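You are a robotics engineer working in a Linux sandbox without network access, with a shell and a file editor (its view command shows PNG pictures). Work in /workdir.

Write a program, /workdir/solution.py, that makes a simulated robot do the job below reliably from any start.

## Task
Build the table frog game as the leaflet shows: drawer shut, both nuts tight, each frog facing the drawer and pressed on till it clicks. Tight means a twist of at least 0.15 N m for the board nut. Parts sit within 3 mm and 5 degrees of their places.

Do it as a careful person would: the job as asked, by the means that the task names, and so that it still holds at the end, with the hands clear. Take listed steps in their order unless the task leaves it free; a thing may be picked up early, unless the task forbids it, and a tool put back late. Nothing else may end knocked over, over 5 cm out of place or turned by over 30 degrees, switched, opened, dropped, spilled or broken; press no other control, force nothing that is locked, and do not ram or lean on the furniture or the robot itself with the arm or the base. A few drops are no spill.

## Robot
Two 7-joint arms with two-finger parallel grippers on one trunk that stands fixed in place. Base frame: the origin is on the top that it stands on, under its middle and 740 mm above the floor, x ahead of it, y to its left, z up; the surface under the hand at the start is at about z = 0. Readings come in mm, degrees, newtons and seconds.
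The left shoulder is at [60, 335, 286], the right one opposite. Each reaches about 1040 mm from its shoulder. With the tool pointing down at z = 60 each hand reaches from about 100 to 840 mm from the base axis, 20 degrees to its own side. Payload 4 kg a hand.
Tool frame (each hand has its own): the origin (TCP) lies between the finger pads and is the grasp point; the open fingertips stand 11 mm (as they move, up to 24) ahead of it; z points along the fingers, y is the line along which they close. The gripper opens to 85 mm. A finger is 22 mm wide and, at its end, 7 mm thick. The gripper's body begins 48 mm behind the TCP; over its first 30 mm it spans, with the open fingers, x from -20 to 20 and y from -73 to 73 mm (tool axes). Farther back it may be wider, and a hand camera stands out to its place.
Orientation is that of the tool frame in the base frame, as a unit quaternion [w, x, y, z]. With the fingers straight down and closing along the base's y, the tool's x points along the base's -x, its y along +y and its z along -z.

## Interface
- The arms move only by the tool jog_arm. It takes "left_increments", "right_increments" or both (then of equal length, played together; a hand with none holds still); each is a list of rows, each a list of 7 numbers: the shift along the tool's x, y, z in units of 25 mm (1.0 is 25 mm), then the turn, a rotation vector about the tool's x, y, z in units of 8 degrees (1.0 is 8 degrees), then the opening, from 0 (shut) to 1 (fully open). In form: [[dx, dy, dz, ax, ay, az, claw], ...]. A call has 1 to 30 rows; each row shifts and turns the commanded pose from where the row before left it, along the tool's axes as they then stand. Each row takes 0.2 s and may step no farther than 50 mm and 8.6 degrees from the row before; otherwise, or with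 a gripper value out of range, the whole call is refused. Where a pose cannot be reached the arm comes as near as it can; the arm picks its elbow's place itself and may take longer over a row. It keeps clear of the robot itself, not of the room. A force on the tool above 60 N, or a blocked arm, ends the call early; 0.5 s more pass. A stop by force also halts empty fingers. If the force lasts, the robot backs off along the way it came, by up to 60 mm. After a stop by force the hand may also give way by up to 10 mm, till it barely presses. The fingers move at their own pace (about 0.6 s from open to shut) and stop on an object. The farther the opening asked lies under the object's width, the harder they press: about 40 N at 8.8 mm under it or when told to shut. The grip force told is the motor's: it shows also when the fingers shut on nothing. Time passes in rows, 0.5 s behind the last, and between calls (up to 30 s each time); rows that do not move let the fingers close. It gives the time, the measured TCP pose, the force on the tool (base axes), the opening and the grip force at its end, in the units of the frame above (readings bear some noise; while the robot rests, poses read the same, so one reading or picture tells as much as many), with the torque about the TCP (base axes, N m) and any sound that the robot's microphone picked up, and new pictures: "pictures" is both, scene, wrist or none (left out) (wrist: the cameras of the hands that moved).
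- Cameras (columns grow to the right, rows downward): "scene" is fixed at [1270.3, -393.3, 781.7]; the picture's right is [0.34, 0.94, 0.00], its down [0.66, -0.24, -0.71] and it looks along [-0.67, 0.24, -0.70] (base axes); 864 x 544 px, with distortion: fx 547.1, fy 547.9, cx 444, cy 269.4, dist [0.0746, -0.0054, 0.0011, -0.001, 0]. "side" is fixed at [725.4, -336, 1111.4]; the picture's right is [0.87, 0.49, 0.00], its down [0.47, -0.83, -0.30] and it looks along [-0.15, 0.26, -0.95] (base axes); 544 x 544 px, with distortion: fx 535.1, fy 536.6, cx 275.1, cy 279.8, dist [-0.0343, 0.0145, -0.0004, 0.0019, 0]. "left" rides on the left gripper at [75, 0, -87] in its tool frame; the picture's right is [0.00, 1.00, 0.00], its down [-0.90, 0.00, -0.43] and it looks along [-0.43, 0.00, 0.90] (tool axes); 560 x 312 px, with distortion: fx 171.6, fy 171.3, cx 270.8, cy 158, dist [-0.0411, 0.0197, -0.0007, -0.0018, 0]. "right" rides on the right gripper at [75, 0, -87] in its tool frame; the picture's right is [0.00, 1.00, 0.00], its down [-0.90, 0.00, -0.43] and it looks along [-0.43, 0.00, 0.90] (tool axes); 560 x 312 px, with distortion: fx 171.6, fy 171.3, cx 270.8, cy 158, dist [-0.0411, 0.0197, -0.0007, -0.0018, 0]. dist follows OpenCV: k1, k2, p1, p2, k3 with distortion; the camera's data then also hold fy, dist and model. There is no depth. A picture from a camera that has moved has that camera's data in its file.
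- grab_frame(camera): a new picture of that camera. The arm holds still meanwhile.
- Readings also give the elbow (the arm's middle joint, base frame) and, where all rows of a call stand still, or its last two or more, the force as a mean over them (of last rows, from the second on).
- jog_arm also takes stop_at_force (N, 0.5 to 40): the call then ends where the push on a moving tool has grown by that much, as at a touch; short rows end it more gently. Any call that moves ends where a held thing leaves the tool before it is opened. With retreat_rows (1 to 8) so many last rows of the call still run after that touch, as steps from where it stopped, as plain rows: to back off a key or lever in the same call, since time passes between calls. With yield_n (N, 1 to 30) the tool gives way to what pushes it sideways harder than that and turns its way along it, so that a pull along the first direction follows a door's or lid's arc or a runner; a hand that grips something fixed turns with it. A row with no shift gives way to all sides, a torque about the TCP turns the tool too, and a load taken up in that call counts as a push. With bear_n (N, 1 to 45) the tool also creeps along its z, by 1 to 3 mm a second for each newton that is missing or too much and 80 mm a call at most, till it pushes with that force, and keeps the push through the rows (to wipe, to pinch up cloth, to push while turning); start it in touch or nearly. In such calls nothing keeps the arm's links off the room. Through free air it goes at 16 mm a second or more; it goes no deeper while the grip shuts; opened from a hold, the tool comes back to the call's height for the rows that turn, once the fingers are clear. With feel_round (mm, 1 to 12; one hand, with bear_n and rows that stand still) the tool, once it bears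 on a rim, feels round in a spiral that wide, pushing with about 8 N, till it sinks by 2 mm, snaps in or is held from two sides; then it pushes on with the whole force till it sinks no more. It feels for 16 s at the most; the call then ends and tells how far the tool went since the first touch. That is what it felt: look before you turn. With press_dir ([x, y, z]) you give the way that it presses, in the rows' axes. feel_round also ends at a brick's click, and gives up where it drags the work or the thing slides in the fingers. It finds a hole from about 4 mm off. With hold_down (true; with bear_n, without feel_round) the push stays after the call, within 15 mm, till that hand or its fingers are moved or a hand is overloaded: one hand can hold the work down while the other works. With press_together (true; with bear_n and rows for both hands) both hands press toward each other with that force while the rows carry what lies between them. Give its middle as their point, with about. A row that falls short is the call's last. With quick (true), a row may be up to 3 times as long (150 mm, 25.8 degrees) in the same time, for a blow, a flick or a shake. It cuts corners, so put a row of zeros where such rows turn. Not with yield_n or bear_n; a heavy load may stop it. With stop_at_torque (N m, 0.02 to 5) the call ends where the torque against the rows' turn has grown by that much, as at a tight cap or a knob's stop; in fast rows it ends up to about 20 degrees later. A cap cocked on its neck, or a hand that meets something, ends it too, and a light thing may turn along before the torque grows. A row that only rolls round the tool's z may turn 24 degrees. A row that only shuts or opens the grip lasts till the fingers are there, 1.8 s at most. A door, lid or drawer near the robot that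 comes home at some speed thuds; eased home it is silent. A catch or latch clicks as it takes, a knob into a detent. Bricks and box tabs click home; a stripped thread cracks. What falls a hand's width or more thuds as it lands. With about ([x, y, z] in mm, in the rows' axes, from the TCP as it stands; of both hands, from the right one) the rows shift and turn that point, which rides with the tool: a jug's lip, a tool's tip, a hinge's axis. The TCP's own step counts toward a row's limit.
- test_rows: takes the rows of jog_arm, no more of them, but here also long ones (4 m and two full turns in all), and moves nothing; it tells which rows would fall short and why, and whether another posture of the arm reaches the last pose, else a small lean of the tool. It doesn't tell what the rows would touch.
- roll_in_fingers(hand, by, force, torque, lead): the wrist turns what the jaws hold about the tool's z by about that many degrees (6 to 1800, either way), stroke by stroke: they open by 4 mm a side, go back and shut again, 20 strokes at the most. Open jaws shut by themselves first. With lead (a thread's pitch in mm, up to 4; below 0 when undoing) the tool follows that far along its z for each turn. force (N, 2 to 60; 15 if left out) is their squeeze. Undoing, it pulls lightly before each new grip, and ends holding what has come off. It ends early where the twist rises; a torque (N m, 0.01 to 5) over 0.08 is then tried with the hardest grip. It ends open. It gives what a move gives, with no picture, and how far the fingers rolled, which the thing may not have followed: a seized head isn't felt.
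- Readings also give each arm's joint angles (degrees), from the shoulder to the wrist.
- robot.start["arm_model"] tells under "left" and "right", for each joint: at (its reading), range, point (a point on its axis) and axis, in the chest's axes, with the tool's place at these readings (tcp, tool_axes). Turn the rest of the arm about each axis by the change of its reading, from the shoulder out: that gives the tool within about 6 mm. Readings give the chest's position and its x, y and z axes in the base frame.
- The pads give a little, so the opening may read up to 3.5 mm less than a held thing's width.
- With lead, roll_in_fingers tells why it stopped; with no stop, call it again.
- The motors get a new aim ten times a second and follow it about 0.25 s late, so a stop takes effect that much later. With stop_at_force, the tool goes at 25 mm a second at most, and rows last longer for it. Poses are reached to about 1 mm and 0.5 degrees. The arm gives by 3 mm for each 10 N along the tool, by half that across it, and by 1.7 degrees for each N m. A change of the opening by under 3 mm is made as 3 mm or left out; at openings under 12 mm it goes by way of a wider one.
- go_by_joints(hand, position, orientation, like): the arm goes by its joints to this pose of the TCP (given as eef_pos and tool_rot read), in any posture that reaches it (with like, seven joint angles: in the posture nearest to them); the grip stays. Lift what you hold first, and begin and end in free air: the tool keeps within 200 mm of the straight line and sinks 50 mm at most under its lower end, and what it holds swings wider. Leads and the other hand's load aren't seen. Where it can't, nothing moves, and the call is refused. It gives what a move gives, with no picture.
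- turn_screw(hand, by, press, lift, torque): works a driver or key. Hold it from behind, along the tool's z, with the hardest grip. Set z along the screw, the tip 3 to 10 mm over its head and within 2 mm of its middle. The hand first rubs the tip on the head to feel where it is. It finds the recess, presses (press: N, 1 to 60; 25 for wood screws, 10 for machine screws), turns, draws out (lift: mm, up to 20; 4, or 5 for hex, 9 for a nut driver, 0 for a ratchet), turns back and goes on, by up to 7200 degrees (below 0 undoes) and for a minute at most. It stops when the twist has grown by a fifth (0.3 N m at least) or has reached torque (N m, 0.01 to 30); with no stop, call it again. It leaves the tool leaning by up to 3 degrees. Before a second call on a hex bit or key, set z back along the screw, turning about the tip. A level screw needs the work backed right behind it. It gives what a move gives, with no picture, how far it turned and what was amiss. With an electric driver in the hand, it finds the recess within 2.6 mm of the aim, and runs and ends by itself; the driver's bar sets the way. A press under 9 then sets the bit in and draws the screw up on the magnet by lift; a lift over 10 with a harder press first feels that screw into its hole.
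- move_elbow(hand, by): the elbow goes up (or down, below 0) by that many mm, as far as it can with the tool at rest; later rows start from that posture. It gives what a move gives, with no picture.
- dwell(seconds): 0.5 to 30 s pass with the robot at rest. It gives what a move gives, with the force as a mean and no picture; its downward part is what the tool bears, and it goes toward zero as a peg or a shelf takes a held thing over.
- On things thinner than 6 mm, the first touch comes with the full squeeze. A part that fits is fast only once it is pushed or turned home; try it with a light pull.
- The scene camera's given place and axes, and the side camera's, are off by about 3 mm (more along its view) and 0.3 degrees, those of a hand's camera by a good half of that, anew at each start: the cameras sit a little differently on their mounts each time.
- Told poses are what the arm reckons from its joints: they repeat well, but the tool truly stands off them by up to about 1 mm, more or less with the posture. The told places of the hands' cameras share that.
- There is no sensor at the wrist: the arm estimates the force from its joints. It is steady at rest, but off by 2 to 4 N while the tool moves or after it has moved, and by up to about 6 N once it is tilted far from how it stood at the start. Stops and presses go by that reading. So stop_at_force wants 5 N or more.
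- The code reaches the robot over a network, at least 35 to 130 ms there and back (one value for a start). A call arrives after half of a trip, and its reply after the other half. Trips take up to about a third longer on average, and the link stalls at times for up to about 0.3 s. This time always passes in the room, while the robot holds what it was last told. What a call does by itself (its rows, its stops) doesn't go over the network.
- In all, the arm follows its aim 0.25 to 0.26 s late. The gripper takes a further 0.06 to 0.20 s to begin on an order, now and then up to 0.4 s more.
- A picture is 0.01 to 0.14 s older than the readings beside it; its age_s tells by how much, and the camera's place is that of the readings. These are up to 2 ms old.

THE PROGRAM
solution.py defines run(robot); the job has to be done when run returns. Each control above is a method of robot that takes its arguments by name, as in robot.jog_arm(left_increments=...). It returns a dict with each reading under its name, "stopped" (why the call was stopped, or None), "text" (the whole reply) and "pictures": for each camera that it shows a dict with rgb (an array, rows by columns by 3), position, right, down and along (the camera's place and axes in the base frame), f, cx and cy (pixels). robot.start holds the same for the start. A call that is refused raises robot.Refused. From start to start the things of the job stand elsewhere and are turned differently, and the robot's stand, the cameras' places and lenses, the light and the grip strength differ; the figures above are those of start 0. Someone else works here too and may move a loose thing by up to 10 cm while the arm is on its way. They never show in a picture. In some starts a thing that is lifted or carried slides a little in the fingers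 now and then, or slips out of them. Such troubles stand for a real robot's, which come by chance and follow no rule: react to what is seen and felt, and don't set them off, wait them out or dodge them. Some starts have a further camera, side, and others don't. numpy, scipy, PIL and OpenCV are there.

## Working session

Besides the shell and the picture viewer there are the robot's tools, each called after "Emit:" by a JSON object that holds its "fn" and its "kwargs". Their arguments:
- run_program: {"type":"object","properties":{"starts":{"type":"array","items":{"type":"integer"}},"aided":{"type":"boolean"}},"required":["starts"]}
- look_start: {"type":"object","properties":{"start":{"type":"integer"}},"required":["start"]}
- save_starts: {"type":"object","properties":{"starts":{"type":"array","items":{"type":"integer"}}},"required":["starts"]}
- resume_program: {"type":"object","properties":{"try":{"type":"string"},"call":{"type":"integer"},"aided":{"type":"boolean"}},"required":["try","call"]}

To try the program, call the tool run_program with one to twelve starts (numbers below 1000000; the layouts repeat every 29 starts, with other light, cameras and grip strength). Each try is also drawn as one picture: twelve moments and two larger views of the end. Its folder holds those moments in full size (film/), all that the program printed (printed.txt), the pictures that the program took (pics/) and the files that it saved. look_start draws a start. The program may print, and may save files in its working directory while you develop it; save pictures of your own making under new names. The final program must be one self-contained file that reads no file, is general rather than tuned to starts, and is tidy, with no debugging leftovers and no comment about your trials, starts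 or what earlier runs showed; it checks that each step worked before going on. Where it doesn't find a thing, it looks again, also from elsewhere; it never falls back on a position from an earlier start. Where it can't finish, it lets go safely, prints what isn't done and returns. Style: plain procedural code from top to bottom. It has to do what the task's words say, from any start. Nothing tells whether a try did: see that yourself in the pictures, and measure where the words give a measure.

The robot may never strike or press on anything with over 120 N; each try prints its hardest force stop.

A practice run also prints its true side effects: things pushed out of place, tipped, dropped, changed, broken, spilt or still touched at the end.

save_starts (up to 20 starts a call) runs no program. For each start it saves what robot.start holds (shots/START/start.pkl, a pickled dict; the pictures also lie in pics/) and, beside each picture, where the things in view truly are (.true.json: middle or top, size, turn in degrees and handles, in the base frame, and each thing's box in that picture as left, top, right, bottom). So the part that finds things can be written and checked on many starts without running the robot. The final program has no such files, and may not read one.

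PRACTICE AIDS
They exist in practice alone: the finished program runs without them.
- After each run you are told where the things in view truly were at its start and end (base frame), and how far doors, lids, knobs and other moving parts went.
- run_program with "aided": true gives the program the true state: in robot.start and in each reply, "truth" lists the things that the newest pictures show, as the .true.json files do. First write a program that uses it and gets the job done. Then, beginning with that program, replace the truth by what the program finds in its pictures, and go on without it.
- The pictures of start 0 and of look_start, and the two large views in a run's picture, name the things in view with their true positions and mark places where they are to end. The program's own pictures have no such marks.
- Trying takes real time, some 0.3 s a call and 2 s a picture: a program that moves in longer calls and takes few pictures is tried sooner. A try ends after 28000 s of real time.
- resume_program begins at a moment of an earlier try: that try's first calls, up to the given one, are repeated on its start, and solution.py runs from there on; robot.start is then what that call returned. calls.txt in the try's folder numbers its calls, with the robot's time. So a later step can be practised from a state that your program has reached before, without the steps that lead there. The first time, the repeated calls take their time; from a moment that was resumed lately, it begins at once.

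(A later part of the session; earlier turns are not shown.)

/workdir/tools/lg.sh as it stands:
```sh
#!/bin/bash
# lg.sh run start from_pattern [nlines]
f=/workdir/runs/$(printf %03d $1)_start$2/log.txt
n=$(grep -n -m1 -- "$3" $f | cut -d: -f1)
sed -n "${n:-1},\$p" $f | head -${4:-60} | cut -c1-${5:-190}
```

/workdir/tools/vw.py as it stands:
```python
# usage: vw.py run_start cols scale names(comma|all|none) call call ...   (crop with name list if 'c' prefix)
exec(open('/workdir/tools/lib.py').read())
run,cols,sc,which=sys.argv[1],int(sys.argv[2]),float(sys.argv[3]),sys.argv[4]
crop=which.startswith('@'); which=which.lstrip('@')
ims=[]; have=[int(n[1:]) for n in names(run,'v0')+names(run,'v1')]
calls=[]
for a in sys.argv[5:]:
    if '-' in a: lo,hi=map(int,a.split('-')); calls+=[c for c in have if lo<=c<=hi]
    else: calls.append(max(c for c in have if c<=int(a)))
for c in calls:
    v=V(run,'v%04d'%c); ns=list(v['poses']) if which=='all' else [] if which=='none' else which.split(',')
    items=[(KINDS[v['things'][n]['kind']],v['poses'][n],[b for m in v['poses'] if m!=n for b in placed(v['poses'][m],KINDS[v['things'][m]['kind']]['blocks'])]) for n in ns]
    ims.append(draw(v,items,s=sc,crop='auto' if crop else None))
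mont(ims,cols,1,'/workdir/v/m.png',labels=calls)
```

Emit:
{"fn": "run_program", "kwargs": {"starts": [0,2,4,20,3,7], "aided": true}}

```text
start 0: the program ran to its end; ended at 566 s after 255 calls; force stops 0; side effects: none; picture: runs/021_start0/film.png
truly, at the start (base frame, mm): frog game cabinet middle [471.0, 63.0, 40.0], turned 19.0 degrees; lane drawer middle [917.0, -156.0, 19.0], turned -53.0 degrees; lane divider middle [668.0, 13.0, 26.0], turned -22.0 degrees; lane divider middle [687.0, 59.0, 26.0], turned -22.0 degrees; painted backboard middle [706.0, 105.0, 74.0], turned -22.0 degrees; hole board middle [212.0, 103.0, 19.0], turned -12.0 degrees; mill wheel middle [561.0, -141.0, 13.0], turned -63.0 degrees; board nut middle [308.0, -33.0, 7.0], turned 28.0 degrees; board nut middle [346.0, -221.0, 7.0], turned 62.0 degrees; big brass frog middle [409.0, -207.0, 19.0], turned 114.0 degrees; small brass frog middle [408.0, -121.0, 14.0], turned -92.0 degrees; small brass frog middle [175.0, -116.0, 14.0], turned -78.0 degrees; leaflet middle [434.0, 321.0, 133.0], turned 4.0 degrees; board holder middle [687.0, 59.0, 11.0], turned -22.0 degrees
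truly, at the end (base frame, mm): frog game cabinet middle [471.0, 63.0, 40.0], turned 19.0 degrees; lane drawer middle [917.0, -156.0, 19.0], turned -53.0 degrees; lane divider middle [668.0, 13.0, 26.0], turned -22.0 degrees; lane divider middle [687.0, 59.0, 26.0], turned -22.0 degrees; painted backboard middle [451.0, 122.0, 126.0], turned 19.0 degrees; hole board middle [212.0, 102.0, 19.0], turned -12.0 degrees; mill wheel middle [561.0, -141.0, 13.0], turned -63.0 degrees; board nut middle [308.0, -33.0, 7.0], turned 28.0 degrees; board nut middle [346.0, -221.0, 7.0], turned 62.0 degrees; big brass frog middle [219.0, 132.0, 36.0], turned -13.0 degrees; small brass frog middle [160.0, 146.0, 30.0], turned -13.0 degrees; small brass frog middle [175.0, -116.0, 14.0], turned -78.0 degrees; leaflet middle [434.0, 321.0, 133.0], turned 4.0 degrees

start 2: the program ran to its end; ended at 6272 s after 1992 calls; force stops 0; side effects: none; picture: runs/021_start2/film.png
truly, at the start (base frame, mm): frog game cabinet middle [474.0, 34.0, 40.0], turned 180.0 degrees; lane drawer middle [907.0, -102.0, 19.0], turned 166.0 degrees; lane divider middle [666.0, -101.0, 26.0], turned -11.0 degrees; lane divider middle [675.0, -52.0, 26.0], turned -11.0 degrees; painted backboard middle [684.0, -3.0, 74.0], turned -11.0 degrees; hole board middle [209.0, 20.0, 19.0], turned 89.0 degrees; mill wheel middle [545.0, -284.0, 13.0], turned -64.0 degrees; board nut middle [66.0, 70.0, 7.0], turned 95.0 degrees; board nut middle [66.0, -167.0, 7.0], turned 21.0 degrees; big brass frog middle [266.0, -274.0, 19.0], turned 151.0 degrees; small brass frog middle [399.0, -84.0, 14.0], turned -162.0 degrees; small brass frog middle [-11.0, -110.0, 14.0], turned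 -156.0 degrees; leaflet middle [518.0, 271.0, 133.0], turned 10.0 degrees; board holder middle [675.0, -52.0, 11.0], turned -11.0 degrees
truly, at the end (base frame, mm): frog game cabinet middle [474.0, 34.0, 40.0], turned 180.0 degrees; lane drawer middle [907.0, -102.0, 19.0], turned 166.0 degrees; lane divider middle [666.0, -101.0, 26.0], turned -11.0 degrees; lane divider middle [675.0, -52.0, 26.0], turned -11.0 degrees; painted backboard middle [454.0, -183.0, 4.0], turned -161.0 degrees; hole board middle [209.0, 20.0, 19.0], turned 89.0 degrees; mill wheel middle [545.0, -284.0, 13.0], turned -64.0 degrees; board nut middle [66.0, 70.0, 7.0], turned 95.0 degrees; board nut middle [66.0, -167.0, 7.0], turned 21.0 degrees; big brass frog middle [266.0, -274.0, 19.0], turned 151.0 degrees; small brass frog middle [369.0, -97.0, 14.0], turned -131.0 degrees; small brass frog middle [-11.0, -110.0, 14.0], turned -156.0 degrees; toy street bench middle [-400.0, -65.0, 15.0], turned 0.0 degrees; tiled roof middle [-490.0, 50.0, 31.0], turned 0.0 degrees
truly, parts that move: kitchen scale tare button slides from 0 (shut) to 2 (open) mm: -0 at the start, -0 to -0 on the way, -0 at the end

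start 4: the program ran to its end; ended at 539 s after 250 calls; force stops 0; side effects: none; picture: runs/021_start4/film.png
truly, at the start (base frame, mm): frog game cabinet middle [453.0, 19.0, 40.0], turned 5.0 degrees; lane drawer middle [904.0, -52.0, 19.0], turned -11.0 degrees; lane divider middle [700.0, -75.0, 26.0], turned 7.0 degrees; lane divider middle [694.0, -26.0, 26.0], turned 7.0 degrees; painted backboard middle [688.0, 24.0, 74.0], turned 7.0 degrees; hole board middle [228.0, 50.0, 19.0], turned 92.0 degrees; mill wheel middle [486.0, -122.0, 13.0], turned -118.0 degrees; board nut middle [192.0, 242.0, 7.0], turned 158.0 degrees; board nut middle [114.0, 53.0, 7.0], turned 120.0 degrees; big brass frog middle [139.0, -245.0, 19.0], turned -128.0 degrees; small brass frog middle [433.0, 154.0, 14.0], turned 35.0 degrees; small brass frog middle [234.0, -193.0, 14.0], turned 177.0 degrees; leaflet middle [523.0, 312.0, 133.0], turned 7.0 degrees; board holder middle [694.0, -26.0, 11.0], turned 7.0 degrees
truly, at the end (base frame, mm): frog game cabinet middle [453.0, 19.0, 40.0], turned 5.0 degrees; lane drawer middle [904.0, -52.0, 19.0], turned -11.0 degrees; lane divider middle [700.0, -75.0, 26.0], turned 7.0 degrees; lane divider middle [694.0, -26.0, 26.0], turned 7.0 degrees; painted backboard middle [448.0, 81.0, 126.0], turned 5.0 degrees; hole board middle [228.0, 51.0, 19.0], turned 91.0 degrees; mill wheel middle [486.0, -122.0, 13.0], turned -118.0 degrees; board nut middle [192.0, 242.0, 7.0], turned 158.0 degrees; board nut middle [114.0, 53.0, 7.0], turned 120.0 degrees; big brass frog middle [197.0, 50.0, 36.0], turned 92.0 degrees; small brass frog middle [433.0, 154.0, 14.0], turned 35.0 degrees; small brass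 frog middle [198.0, -10.0, 30.0], turned 91.0 degrees; leaflet middle [523.0, 312.0, 133.0], turned 7.0 degrees

start 20: the program ran to its end; ended at 520 s after 207 calls; force stops 0; side effects: none; picture: runs/021_start20/film.png
truly, at the start (base frame, mm): frog game cabinet middle [417.0, -17.0, 40.0], turned 14.0 degrees; lane drawer middle [898.0, -73.0, 19.0], turned -103.0 degrees; lane divider middle [680.0, 4.0, 26.0], turned -27.0 degrees; lane divider middle [703.0, 48.0, 26.0], turned -27.0 degrees; painted backboard middle [726.0, 93.0, 74.0], turned -27.0 degrees; hole board middle [195.0, 42.0, 19.0], turned 0.0 degrees; mill wheel middle [109.0, -76.0, 13.0], turned -66.0 degrees; board nut middle [6.0, -153.0, 7.0], turned -72.0 degrees; board nut middle [169.0, 216.0, 7.0], turned 118.0 degrees; big brass frog middle [237.0, -151.0, 19.0], turned -39.0 degrees; small brass frog middle [148.0, -273.0, 14.0], turned -60.0 degrees; small brass frog middle [85.0, -171.0, 14.0], turned 173.0 degrees; leaflet middle [435.0, 324.0, 133.0], turned -9.0 degrees; board holder middle [703.0, 48.0, 11.0], turned -27.0 degrees
truly, at the end (base frame, mm): frog game cabinet middle [416.0, -17.0, 40.0], turned 14.0 degrees; lane drawer middle [898.0, -73.0, 19.0], turned -103.0 degrees; lane divider middle [680.0, 4.0, 26.0], turned -28.0 degrees; lane divider middle [703.0, 48.0, 26.0], turned -28.0 degrees; painted backboard middle [401.0, 45.0, 126.0], turned 14.0 degrees; hole board middle [195.0, 41.0, 19.0], turned 0.0 degrees; mill wheel middle [109.0, -76.0, 13.0], turned -66.0 degrees; board nut middle [6.0, -153.0, 7.0], turned -72.0 degrees; board nut middle [169.0, 216.0, 7.0], turned 118.0 degrees; big brass frog middle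 [195.0, 72.0, 36.0], turned 9.0 degrees; small brass frog middle [135.0, 72.0, 30.0], turned 0.0 degrees; small brass frog middle [85.0, -171.0, 14.0], turned 173.0 degrees; leaflet middle [435.0, 324.0, 133.0], turned -9.0 degrees

start 3: the program ran to its end; ended at 440 s after 209 calls; force stops 0; side effects: none; picture: runs/021_start3/film.png
truly, at the start (base frame, mm): frog game cabinet middle [569.0, -198.0, 40.0], turned 93.0 degrees; lane drawer middle [964.0, -139.0, 19.0], turned -83.0 degrees; lane divider middle [725.0, -108.0, 26.0], turned 0.0 degrees; lane divider middle [725.0, -58.0, 26.0], turned 0.0 degrees; painted backboard middle [725.0, -8.0, 74.0], turned 0.0 degrees; hole board middle [347.0, -9.0, 19.0], turned -69.0 degrees; mill wheel middle [393.0, -310.0, 13.0], turned 121.0 degrees; board nut middle [436.0, -231.0, 7.0], turned -13.0 degrees; board nut middle [326.0, -182.0, 7.0], turned -10.0 degrees; big brass frog middle [186.0, 118.0, 19.0], turned 41.0 degrees; small brass frog middle [421.0, -173.0, 14.0], turned -104.0 degrees; small brass frog middle [205.0, -1.0, 14.0], turned -1.0 degrees; leaflet middle [421.0, 289.0, 133.0], turned 5.0 degrees; board holder middle [725.0, -58.0, 11.0], turned 0.0 degrees
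truly, at the end (base frame, mm): frog game cabinet middle [569.0, -198.0, 40.0], turned 93.0 degrees; lane drawer middle [964.0, -139.0, 19.0], turned -83.0 degrees; lane divider middle [725.0, -108.0, 26.0], turned 0.0 degrees; lane divider middle [725.0, -58.0, 26.0], turned 0.0 degrees; painted backboard middle [504.0, -201.0, 126.0], turned 93.0 degrees; hole board middle [347.0, -9.0, 19.0], turned -69.0 degrees; mill wheel middle [393.0, -310.0, 13.0], turned 121.0 degrees; board nut middle [436.0, -231.0, 7.0], turned -13.0 degrees; board nut middle [326.0, -182.0, 7.0], turned -10.0 degrees; big brass frog middle [376.0, 2.0, 36.0], turned -75.0 degrees; small brass frog middle [421.0, -173.0, 14.0], turned -104.0 degrees; small brass frog middle [355.0, 59.0, 30.0], turned -69.0 degrees; leaflet middle [421.0, 289.0, 133.0], turned 5.0 degrees; board holder middle [725.0, -58.0, 11.0], turned 0.0 degrees

start 7: the program ran to its end; ended at 5438 s after 1848 calls; force stops 0; side effects: none; picture: runs/021_start7/film.png
truly, at the start (base frame, mm): frog game cabinet middle [432.0, 16.0, 40.0], turned 180.0 degrees; lane drawer middle [885.0, -67.0, 19.0], turned -69.0 degrees; lane divider middle [621.0, -45.0, 26.0], turned -8.0 degrees; lane divider middle [628.0, 5.0, 26.0], turned -8.0 degrees; painted backboard middle [635.0, 54.0, 74.0], turned -8.0 degrees; hole board middle [181.0, -36.0, 19.0], turned 12.0 degrees; mill wheel middle [498.0, -151.0, 13.0], turned -43.0 degrees; board nut middle [166.0, -206.0, 7.0], turned 167.0 degrees; board nut middle [164.0, 121.0, 7.0], turned 55.0 degrees; big brass frog middle [282.0, -286.0, 19.0], turned 85.0 degrees; small brass frog middle [386.0, -116.0, 14.0], turned 9.0 degrees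; small brass frog middle [247.0, -160.0, 14.0], turned 106.0 degrees; leaflet middle [435.0, 231.0, 133.0], turned -3.0 degrees; board holder middle [628.0, 5.0, 11.0], turned -8.0 degrees
truly, at the end (base frame, mm): frog game cabinet middle [432.0, 16.0, 40.0], turned 180.0 degrees; lane drawer middle [885.0, -67.0, 19.0], turned -69.0 degrees; lane divider middle [621.0, -45.0, 26.0], turned -8.0 degrees; lane divider middle [628.0, 5.0, 26.0], turned -8.0 degrees; painted backboard middle [418.0, -181.0, 26.0], turned 163.0 degrees; hole board middle [181.0, -36.0, 19.0], turned 12.0 degrees; mill wheel middle [496.0, -172.0, 13.0], turned -46.0 degrees; board nut middle [166.0, -206.0, 7.0], turned 167.0 degrees; board nut middle [164.0, 121.0, 7.0], turned 55.0 degrees; big brass frog middle [282.0, -286.0, 19.0], turned 85.0 degrees; small brass frog middle [247.0, -160.0, 14.0], turned 106.0 degrees; toy street bench middle [-450.0, -65.0, 15.0], turned 0.0 degrees; tiled roof middle [-540.0, 50.0, 31.0], turned 0.0 degrees
truly, parts that move: kitchen scale tare button slides from 0 (shut) to 2 (open) mm: -0 at the start, -0 to -0 on the way, -0 at the end
```

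```bash
cd /workdir && cat /tmp/o1.txt; for s in 0 2 4 20 3 7; do echo "== $s"; grep -h "haunches\|pressed\|wiggled\|heard\|TROUBLE\|deeper\|left \|inserted" runs/021_start$s/log.txt | sed "s/<jog_arm>.*heard/heard/" | cut -c8-130 | awk '/pressed/{p=$0; next} {if(p)print p; p=""; print}'; done
```

```text
   0.0 c0 workplace [450.0 -50.0 0.0 | yaw 60.0 tilt 0.0] move [] 30
    1 3.5s dra:S100 div:43 div:61 boa:13 nut:31 nut:30 sma:Sinf sma:121 big:S67 whe:35 bac:26
   0.0 c0 workplace [500.0 0.0 0.0 | yaw 105.0 tilt 0.0] move [] 31
    5 3.2s dra:S107 div:45 div:65 boa:18 nut:S64 nut:30 sma:Sinf sma:S76 big:S35 whe:34 bac:19
   0.0 c0 workplace [475.0 75.0 0.0 | yaw 90.0 tilt 0.0] move [] 41
    8 3.0s dra:S103 div:40 div:60 boa:16 nut:46 nut:36 sma:S71 sma:Sinf big:76 whe:31 bac:20
   0.0 c0 workplace [275.0 -50.0 0.0 | yaw -60.0 tilt 0.0] move [] 40
    9 3.0s dra:68 div:42 div:62 boa:14 nut:S75 nut:45 sma:S58 sma:S32 big:81 whe:30 bac:20
== 0
c36   mount left [0.06 -0.13 3.47 | -0.05 0.15 0.05] [470.8 62.4 -0.8 | yaw 19.0 tilt 0.1] 0.91
c81     <jog_arm> {'stop_at_force': 7} stopped in row 6 (left hand): touch
c82   inserted [-3.47 -0.27 0.25 | 0.07 1.38 -0.11] [-0.9, -0.2, -0.5]
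c83     <jog_arm> {'stop_at_force': 7} stopped in row 3 (left hand): touch
c83   deeper stopped in row 3 (left hand): the force on the tool changed by as much as was asked; the commanded pose now li
c86   left backboard [-0.39 -0.72 0.17 | -0.38 0.08 -0.22]
c99     <go_by_joints> {'hand': 'right'} heard: thud / stopped (right hand): the held thing left the tool; the commanded po
c99 TROUBLE small frog 1 the small frog 1 slipped out of the fingers
c168   inserted [0.01 -0.04 0.11 | -0.13 -0.06 -0.84] [1.7, 0.0, 1.4]
c171   haunches [3.68 -0.18 -2.73 | 0.00 -15.09 2.29] 25.1 28.93913043478261
c175   pressed 30 [ 0.03  4.41 16.11] [0.8, -9.8, 30.9] 25.1
c176     heard: snap
c176   pressed 37 [-0.24  3.51 14.6 ] [1.5, -11.2, 36.0] 25.1
c180   left small frog 1 [-0.01 -0.57 1.42 | 0.09 -0.27 -1.89]
c208 TROUBLE big frog the big frog isn't where it was
c239   inserted [-0.94 1.02 -0.43 | 0.02 0.05 0.02] [0.6, -1.6, 1.0]
c242   haunches [2.54 0.58 -1.63 | 0.12 -15.45 0.07] 35.6 41.6
c246   pressed 30 [-0.33  4.42 15.3 ] [-2.8, -7.7, 29.7] 35.6
c247     heard: snap
c247   pressed 37 [-0.83  4.28 14.55] [-3.2, -10.9, 36.6] 35.6
c251   left big frog [-0.04 1.00 0.60 | 1.26 -0.10 -0.17]
c251 TROUBLE small frog 2 no grip leads the small frog 2 to its place
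c251 TROUBLE small frog 2 no grip leads the small frog 2 to its place
c251 TROUBLE small frog 2 no grip leads the small frog 2 to its place
== 2
c37   mount left [1.59 3.45 1.27 | -0.10 0.00 -0.09] [473.1 34.2 1.2 | yaw 179.7 tilt 0.1] 0.90
c92   inserted [7.91 2.78 4.33 | 0.99 -4.85 0.36] [0.4, -2.4, 5.0]
c104   inserted [-3.02 1.98 15.38 | 0.81 1.07 -0.24] [-0.7, -0.8, 0.1]
c112   inserted [-7.17 -15.58 -4.54 | -5.37 3.38 0.89] [-0.7, -1.1, 1.8]
c113   deeper stopped in row 3 (right hand): the force on the tool changed by as much as was asked; the commanded pose now 
c115     heard: thud
c116 TROUBLE backboard the backboard isn't where it was
c293 TROUBLE backboard the backboard isn't to be seen
c459 TROUBLE backboard the backboard isn't to be seen
c622 TROUBLE small frog 1 the backboard isn't to be seen
c793 TROUBLE small frog 1 the backboard isn't to be seen
c958     <jog_arm> {} left hand out of reach, approached as far as the arm can: row 16 (row 16: the arm would meet the robo
c972 TROUBLE small frog 1 the backboard isn't to be seen
c1144 TROUBLE big frog the backboard isn't to be seen
c1305 TROUBLE big frog the backboard isn't to be seen
c1488 TROUBLE big frog the backboard isn't to be seen
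c1653 TROUBLE small frog 2 the backboard isn't to be seen
c1821 TROUBLE small frog 2 the backboard isn't to be seen
c1986 TROUBLE small frog 2 the backboard isn't to be seen
== 4
c36   mount left [-0.20 -0.08 -1.63 | 0.00 0.13 0.08] [452.3 18.7 -0.5 | yaw 4.7 tilt 0.0] 0.95
c90   inserted [-1.49 -0.26 0.09 | -0.28 0.54 -0.15] [-1.8, 1.9, 2.3]
c91     <jog_arm> {'stop_at_force': 7} stopped in row 3 (left hand): touch
c91   deeper stopped in row 3 (left hand): the force on the tool changed by as much as was asked; the commanded pose now li
c94   left backboard [-0.20 -0.36 -0.04 | -0.15 0.08 -0.11]
c126     <jog_arm> {} stopped in row 16 (right hand): the held thing left the tool; the commanded pose is now the measured 
c126 TROUBLE small frog 1 the small frog 1 slipped out of the fingers
c161   inserted [1.07 -0.75 0.18 | -0.39 -0.17 0.01] [2.2, -0.6, 3.0]
c164   haunches [6.20 0.65 -2.25 | 1.65 -25.56 13.86] 25.9 28.93913043478261
c166   pressed 18 [ 1.88  3.46 18.13] [1.8, -1.6, 18.6] 25.9
c167     heard: snap
c167   pressed 24 [ 1.68  3.62 16.85] [1.0, -3.7, 24.8] 25.9
c171   left small frog 1 [-0.03 -0.98 1.61 | 0.19 0.04 1.63]
c233   inserted [0.82 0.50 -1.34 | 0.73 -0.05 0.90] [0.5, -0.1, -0.1]
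c236   haunches [0.00 -0.76 -0.16 | -0.06 0.76 -0.31] 35.6 41.6
c239   pressed 24 [ 1.09 -0.32 13.23] [-1.8, -6.2, 23.0] 35.6
c240     heard: snap
c240   pressed 30 [ 0.94  0.08 11.63] [-2.1, -9.2, 29.1] 35.6
c244   left big frog [0.09 0.51 0.07 | 0.53 -0.12 0.27]
c244 TROUBLE small frog 2 no grip leads the small frog 2 to its place
c244 TROUBLE small frog 2 no grip leads the small frog 2 to its place
c244 TROUBLE small frog 2 no grip leads the small frog 2 to its place
== 20
c36   mount left [0.08 -1.09 0.58 | -0.08 0.20 0.08] [415.5 -16.1 -0.4 | yaw 13.7 tilt 0.0] 0.90
c86     <jog_arm> {'stop_at_force': 7} stopped in row 3 (left hand): touch
c87     <jog_arm> {'bear_n': 9, 'press_dir': [0.25931912471215174, 0.0038542798830532928, 0.9657840007398685], 'feel_round'
c88   inserted [0.38 0.69 1.79 | -0.66 -0.38 -0.28] [2.2, 2.4, 5.4]
c89     <jog_arm> {'stop_at_force': 7} stopped in row 3 (left hand): touch
c89   deeper stopped in row 3 (left hand): the force on the tool changed by as much as was asked; the commanded pose now li
c92   left backboard [-0.14 0.60 0.00 | 0.25 0.03 -0.05]
c131   inserted [-0.31 0.32 0.17 | -0.19 -0.09 0.57] [0.9, 0.1, 1.1]
c134   haunches [-0.78 -0.42 -0.77 | -0.21 0.60 -0.72] 25.2 28.93913043478261
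c135     heard: snap
c135   pressed 12 [ 0.14  0.9  12.91] [2.3, -1.4, 11.0] 25.2
c139   left small frog 1 [0.00 -0.48 2.00 | -0.96 -0.16 -15.21]
c154     heard: thud / stopped in row 17 (right hand): the held thing left the tool; the commanded pose is now the measured
c154 TROUBLE big frog the big frog slipped out of the fingers
c189   inserted [-0.49 0.56 -0.92 | 0.69 0.49 0.48] [1.4, 0.2, 0.5]
c192   haunches [0.30 -0.02 0.32 | -0.57 0.49 -16.85] 36.7 41.6
c196   pressed 30 [ 0.56  1.4  10.6 ] [-0.5, -3.7, 28.7] 36.0
c197     heard: snap
c197   pressed 37 [-0.15  0.5   9.  ] [-1.5, -7.8, 36.5] 36.0
c201   left big frog [-0.07 0.73 0.62 | 0.50 0.21 7.40]
c201 TROUBLE small frog 2 no grip leads the small frog 2 to its place
c201 TROUBLE small frog 2 no grip leads the small frog 2 to its place
c201 TROUBLE small frog 2 no grip leads the small frog 2 to its place
== 3
c37   mount left [1.17 -0.37 2.41 | -0.01 0.05 -0.09] [568.7 -196.8 -0.3 | yaw 93.5 tilt 0.1] 0.91
c75   inserted [0.47 -0.28 1.26 | -0.05 0.03 -0.06] [1.6, 1.4, 2.0]
c76   deeper stopped in row 3 (right hand): the force on the tool changed by as much as was asked; the commanded pose now l
c79   left backboard [0.64 0.28 -0.02 | -2.16 -0.02 0.30]
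c119     <jog_arm> {'stop_at_force': 7} stopped in row 3 (left hand): touch
c120   inserted [0.56 -0.41 0.45 | -0.16 0.34 -0.18] [-1.9, -0.9, 2.5]
c123   haunches [0.30 -0.53 -0.84 | -0.10 0.60 -0.18] 25.2 28.93913043478261
c125   pressed 18 [ 0.83 -0.37 14.18] [-5.3, 0.5, 18.3] 25.2
c126     heard: snap
c126   pressed 24 [ 0.7  -0.09 12.38] [-5.0, 1.0, 24.1] 25.2
c130   left small frog 1 [-0.09 -0.59 2.06 | -0.27 0.24 2.14]
c194   inserted [0.53 0.42 -1.01 | -0.12 0.00 0.17] [2.7, 1.0, -0.7]
c197   haunches [-0.98 -0.44 -1.06 | -0.20 0.65 16.14] 36.8 41.6
c200   pressed 24 [-0.53  2.77 13.18] [0.2, -3.6, 23.0] 36.0
c201     heard: snap
c201   pressed 30 [ 0.34  2.26 10.48] [-1.2, -4.7, 29.3] 36.0
c205   left big frog [0.06 0.61 0.43 | 0.57 -0.01 -4.86]
c205 TROUBLE small frog 2 no grip leads the small frog 2 to its place
c205 TROUBLE small frog 2 no grip leads the small frog 2 to its place
c205 TROUBLE small frog 2 no grip leads the small frog 2 to its place
== 7
c37   mount left [-0.48 -1.06 -0.64 | -0.23 0.15 0.12] [431.0 15.7 -0.2 | yaw -179.8 tilt 0.0] 0.92
c88     <jog_arm> {'stop_at_force': 7} stopped in row 6 (left hand): touch
c90   inserted [9.08 2.87 -6.55 | 1.36 -4.91 0.01] [-0.9, -0.1, 5.8]
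c91     <jog_arm> {'stop_at_force': 7} stopped in row 4 (left hand): touch
c91   deeper stopped in row 4 (left hand): the force on the tool changed by as much as was asked; the commanded pose now li
c94 TROUBLE backboard the backboard isn't where it was
c270 TROUBLE backboard the backboard isn't to be seen
c438 TROUBLE backboard the backboard isn't to be seen
c599 TROUBLE small frog 1 the backboard isn't to be seen
c768 TROUBLE small frog 1 the backboard isn't to be seen
c934 TROUBLE small frog 1 the backboard isn't to be seen
c1015     <jog_arm> {} left hand out of reach, approached as far as the arm can: row 19 (row 19: the arm would meet the rob
c1016     <jog_arm> {} left hand out of reach, approached as far as the arm can: row 1 (row 1: the arm would meet the robot
c1016 TROUBLE big frog refused: row 1 steps farther than a row can; nothing moved
c1169 TROUBLE big frog the backboard isn't to be seen
c1345 TROUBLE big frog the backboard isn't to be seen
c1500 TROUBLE small frog 2 the backboard isn't to be seen
c1673 TROUBLE small frog 2 the backboard isn't to be seen
c1838 TROUBLE small frog 2 the backboard isn't to be seen
```

```bash
cd /workdir; rm runs/021_start[27]/v{0[2-9],1}*.pkl; rm -rf runs/021_start[27]/pics; tools/lg.sh 21 7 "checkpoint survey" 32 150; for s in 0 4 20; do grep -B7 "left the tool" runs/021_start$s/log.txt | grep "pick\|grasp\|held\|stopov" | cut -c1-170; done
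```

```text
 216.4 c69 == checkpoint survey cpu 22 pics 28
 216.4 c69 fetch backboard 11 6 ['26', '27', '29']
 216.4 c69 pick backboard ('backboard', 'left', 3) 26 [635.7 55.2 9.8 | yaw -7.8 tilt 0.1] [665.3 51.1 130.3 | yaw -7.8 tilt 0.1]
 228.7 c74   locate holder 0.83 [-1.28 -1.00 0.46 | -0.08 -0.10 -0.18] 
 228.7 c74   locate backboard 0.97 [-0.19 0.25 -0.07 | 0.10 0.06 -0.12] 
 233.9 c78   grasp [0.07 0.44 0.20 | -0.15 0.03 -0.03] opening 8.1 of 8 42.5
 236.8 c81   held backboard 0.96 [-0.78 -0.22 -8.02 | 0.04 -0.45 0.43]
 246.8 c84   held backboard 0.72 [-1.28 1.85 -16.39 | 1.12 -0.47 0.15]
 246.8 c84   locate cabinet 0.80 [0.06 -0.20 -0.24 | 0.05 0.03 -0.03] 
 246.8 c84   aim [0.37 2.00 34.47 | 1.19 -0.69 0.23]
 248.9 c86   held backboard 0.68 [0.72 2.99 -16.22 | 1.73 -1.29 0.40]
 248.9 c86   locate cabinet 0.88 [-0.03 0.05 -0.03 | 0.01 0.01 -0.11] 
 248.9 c86   aim [1.08 1.36 0.29 | 0.53 -0.72 0.03]
 249.8 c88     <jog_arm> {'stop_at_force': 7} stopped in row 6 (left hand): touch
 251.8 c88   slid [0.44 -0.35 3.48 | -0.15 -0.03 0.14] [-1.2, -0.4, 0.5]
 252.8 c89   slid [0.33 0.00 2.62 | -0.16 -0.49 0.03] [-0.9, -0.1, 5.8]
 252.8 c90   held backboard 0.69 [9.93 6.47 -25.09 | 3.27 -5.70 0.32]
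 252.8 c90   inserted [9.08 2.87 -6.55 | 1.36 -4.91 0.01] [-0.9, -0.1, 5.8]
 252.8 c91     <jog_arm> {'stop_at_force': 7} stopped in row 4 (left hand): touch
 254.2 c91   deeper stopped in row 4 (left hand): the force on the tool changed by as much as was asked; the commanded pose now lies on the row's line
 256.9 c94   locate cabinet 0.70 [0.21 0.13 -0.07 | -0.18 -0.03 0.32] 
 256.9 c94   locate backboard 0.41 [3.86 1.16 0.03 | 0.53 0.05 0.09] 
 256.9 c94 TROUBLE backboard the backboard isn't where it was
 275.6 c99   locate cabinet 0.65 [-0.74 0.50 0.20 | 0.15 0.03 -0.49] 
 275.6 c99   locate backboard 0.20 [-0.19 -2.81 0.13 | -1.63 -0.11 6.15] 
 275.6 c99   locate cabinet 0.64 [-0.83 0.09 -0.13 | -0.01 -0.04 -0.03] 
 275.6 c99   locate backboard 0.43 [1.00 -5.37 -0.94 | -1.67 -0.25 0.01] 
 287.4 c105   far backboard 0.35 0.08 0.32 [411.9 -163.4 -0.0 | yaw 126.3 tilt 0.0]
 297.0 c109   near backboard 0.00 0.00 0.00 [411.9 -163.4 -0.0 | yaw 126.3 tilt 0.0]
 328.0 c126   far backboard 0.78 0.45 0.55 [-206.4 -370.8 -0.0 | yaw 89.7 tilt 0.0]
 344.3 c131   near backboard 0.30 0.11 0.24 [-337.8 -417.1 0.1 | yaw 168.4 tilt 0.0]
 344.3 c131   far backboard 0.57 0.44 0.35 [-219.5 -74.7 0.1 | yaw -89.7 tilt 0.0]
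 246.0 c86 stopover small frog 1 [308.9 -140.4 0.0 | yaw 109.0 tilt 0.0]
 246.0 c86 pick small frog 1 ('small frog 1', 'right', 88) 38 [390.1 -108.6 17.8 | yaw -90.6 tilt 78.2] [410.6 -125.0 26.9 | yaw -39.3 tilt 44.8]
 264.4 c94   grasp [0.28 0.08 0.03 | 0.10 0.34 -0.17] opening 34.0 of 32 39.5
 267.4 c97   held small frog 1 0.69 [0.05 -0.53 -0.48 | -3.14 0.75 0.68]
 276.6 c99     <go_by_joints> {'hand': 'right'} heard: thud / stopped (right hand): the held thing left the tool; the commanded pose is now the measured one
 289.2 c112 stopover small frog 1 [350.8 -159.1 0.0 | yaw -40.3 tilt 0.0]
 289.2 c112 pick small frog 1 ('small frog 1', 'right', 87) 35 [294.9 -147.5 18.0 | yaw -94.1 tilt 78.0] [316.0 -166.0 24.6 | yaw 139.6 tilt 57.0]
 311.9 c122   grasp [-0.09 0.76 -1.24 | -0.07 0.11 -0.24] opening 34.6 of 32 37.5
 314.8 c125   held small frog 1 0.70 [-1.79 -0.17 -1.14 | -2.63 1.03 0.56]
 314.8 c126     <jog_arm> {} stopped in row 16 (right hand): the held thing left the tool; the commanded pose is now the measured one
 369.7 c139 stopover big frog [451.7 -199.6 0.0 | yaw -76.4 tilt 0.0]
 369.7 c139 pick big frog ('big frog', 'right', 88) 53 [209.7 -161.0 25.0 | yaw -38.3 tilt 77.7] [234.0 -155.1 32.6 | yaw 14.0 tilt 45.3]
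 389.9 c148   grasp [0.35 0.21 -0.14 | 0.08 0.35 0.26] opening 47.9 of 46 44.6
 393.0 c151   held big frog 0.59 [0.63 -0.37 -0.70 | -1.78 0.49 0.44]
 399.7 c154     <jog_arm> {} heard: thud / stopped in row 17 (right hand): the held thing left the tool; the commanded pose is now the measured one
```

```bash
cd /workdir && for s in 0 2 3 4 20; do echo == $s; grep "held backb\|grasp" runs/021_start$s/log.txt | head -9 | awk 'NR>1 && /grasp/{exit} {print}' | cut -c1-100; done; python3 tools/vw.py 21_7 3 1 backboard,cabinet 81 84 86 90 94 99
```

```text
== 0
 215.9 c69   grasp [-0.61 0.41 0.11 | -0.05 0.09 -0.01] opening 8.1 of 8 39.3
 218.9 c72   held backboard 0.92 [-0.43 -0.11 -1.00 | -0.08 0.04 -0.02]
 235.0 c75   held backboard 0.88 [-0.97 -0.35 -0.35 | -0.22 0.25 0.06]
 237.8 c77   held backboard 0.99 [-5.57 -0.37 -1.43 | -0.22 2.48 0.03]
 238.8 c79   held backboard 0.98 [-5.94 -0.41 -1.13 | -0.20 2.57 0.05]
 241.8 c82   held backboard 0.93 [-8.60 -0.73 -2.62 | -0.36 3.86 0.04]
== 2
 252.0 c81   grasp [0.37 -0.05 -0.19 | -0.06 0.35 -0.05] opening 7.9 of 8 36.0
 255.1 c84   held backboard 0.98 [1.08 0.09 -2.94 | 0.16 -0.13 -0.20]
 264.8 c86   held backboard 0.73 [-3.97 -0.56 -6.20 | -0.32 2.08 0.39]
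 267.5 c88   held backboard 0.88 [-3.43 0.55 -5.97 | 0.21 1.86 0.25]
 271.8 c92   held backboard 0.93 [3.98 2.29 -3.17 | 0.98 -1.99 0.62]
 273.8 c94   held backboard 0.95 [3.99 3.47 -2.20 | 1.28 -2.07 0.86]
 274.8 c96   held backboard 0.88 [-2.07 4.59 -11.52 | 1.82 1.06 0.75]
 276.0 c98   held backboard 0.79 [-1.88 6.87 -9.02 | 2.87 0.84 0.58]
 277.0 c100   held backboard 0.81 [-3.31 7.90 -7.59 | 3.29 1.34 0.69]
== 3
 186.1 c64   grasp [0.76 -0.03 -0.18 | -0.17 0.33 0.02] opening 8.1 of 8 50.1
 189.1 c67   held backboard 0.81 [1.56 -0.04 0.81 | -0.04 -0.59 0.08]
 203.0 c70   held backboard 0.95 [0.74 -0.05 0.73 | -0.09 0.07 0.19]
 205.8 c72   held backboard 0.98 [1.34 -0.03 1.22 | -0.07 -0.25 0.22]
 208.4 c75   held backboard 0.99 [1.03 -0.10 1.54 | -0.09 -0.18 0.15]
== 4
 246.7 c80   grasp [-0.36 0.11 -0.05 | 0.28 0.54 0.13] opening 7.9 of 8 37.9
 249.5 c83   held backboard 0.93 [1.16 0.12 0.72 | 0.07 -0.73 0.06]
 252.2 c85   held backboard 0.85 [0.89 0.08 0.46 | 0.16 -0.57 -0.20]
 254.9 c87   held backboard 0.99 [0.97 0.14 1.60 | 0.14 -0.77 -0.02]
 257.6 c90   held backboard 0.94 [-1.05 -0.26 0.70 | -0.01 -0.05 -0.17]
== 20
 235.4 c75   grasp [-0.36 -0.26 -0.51 | 0.01 -0.05 0.12] opening 7.9 of 8 45.1
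 238.4 c78   held backboard 0.88 [0.53 0.42 -0.33 | 0.20 -0.20 0.15]
 255.7 c82   held backboard 0.71 [-0.28 1.06 -0.99 | 0.59 0.36 -0.06]
 258.6 c84   held backboard 0.99 [-0.26 -0.04 -0.39 | 0.02 0.23 -0.01]
 279.2 c88   held backboard 0.94 [-0.60 0.34 0.85 | 0.12 0.27 0.27]
```

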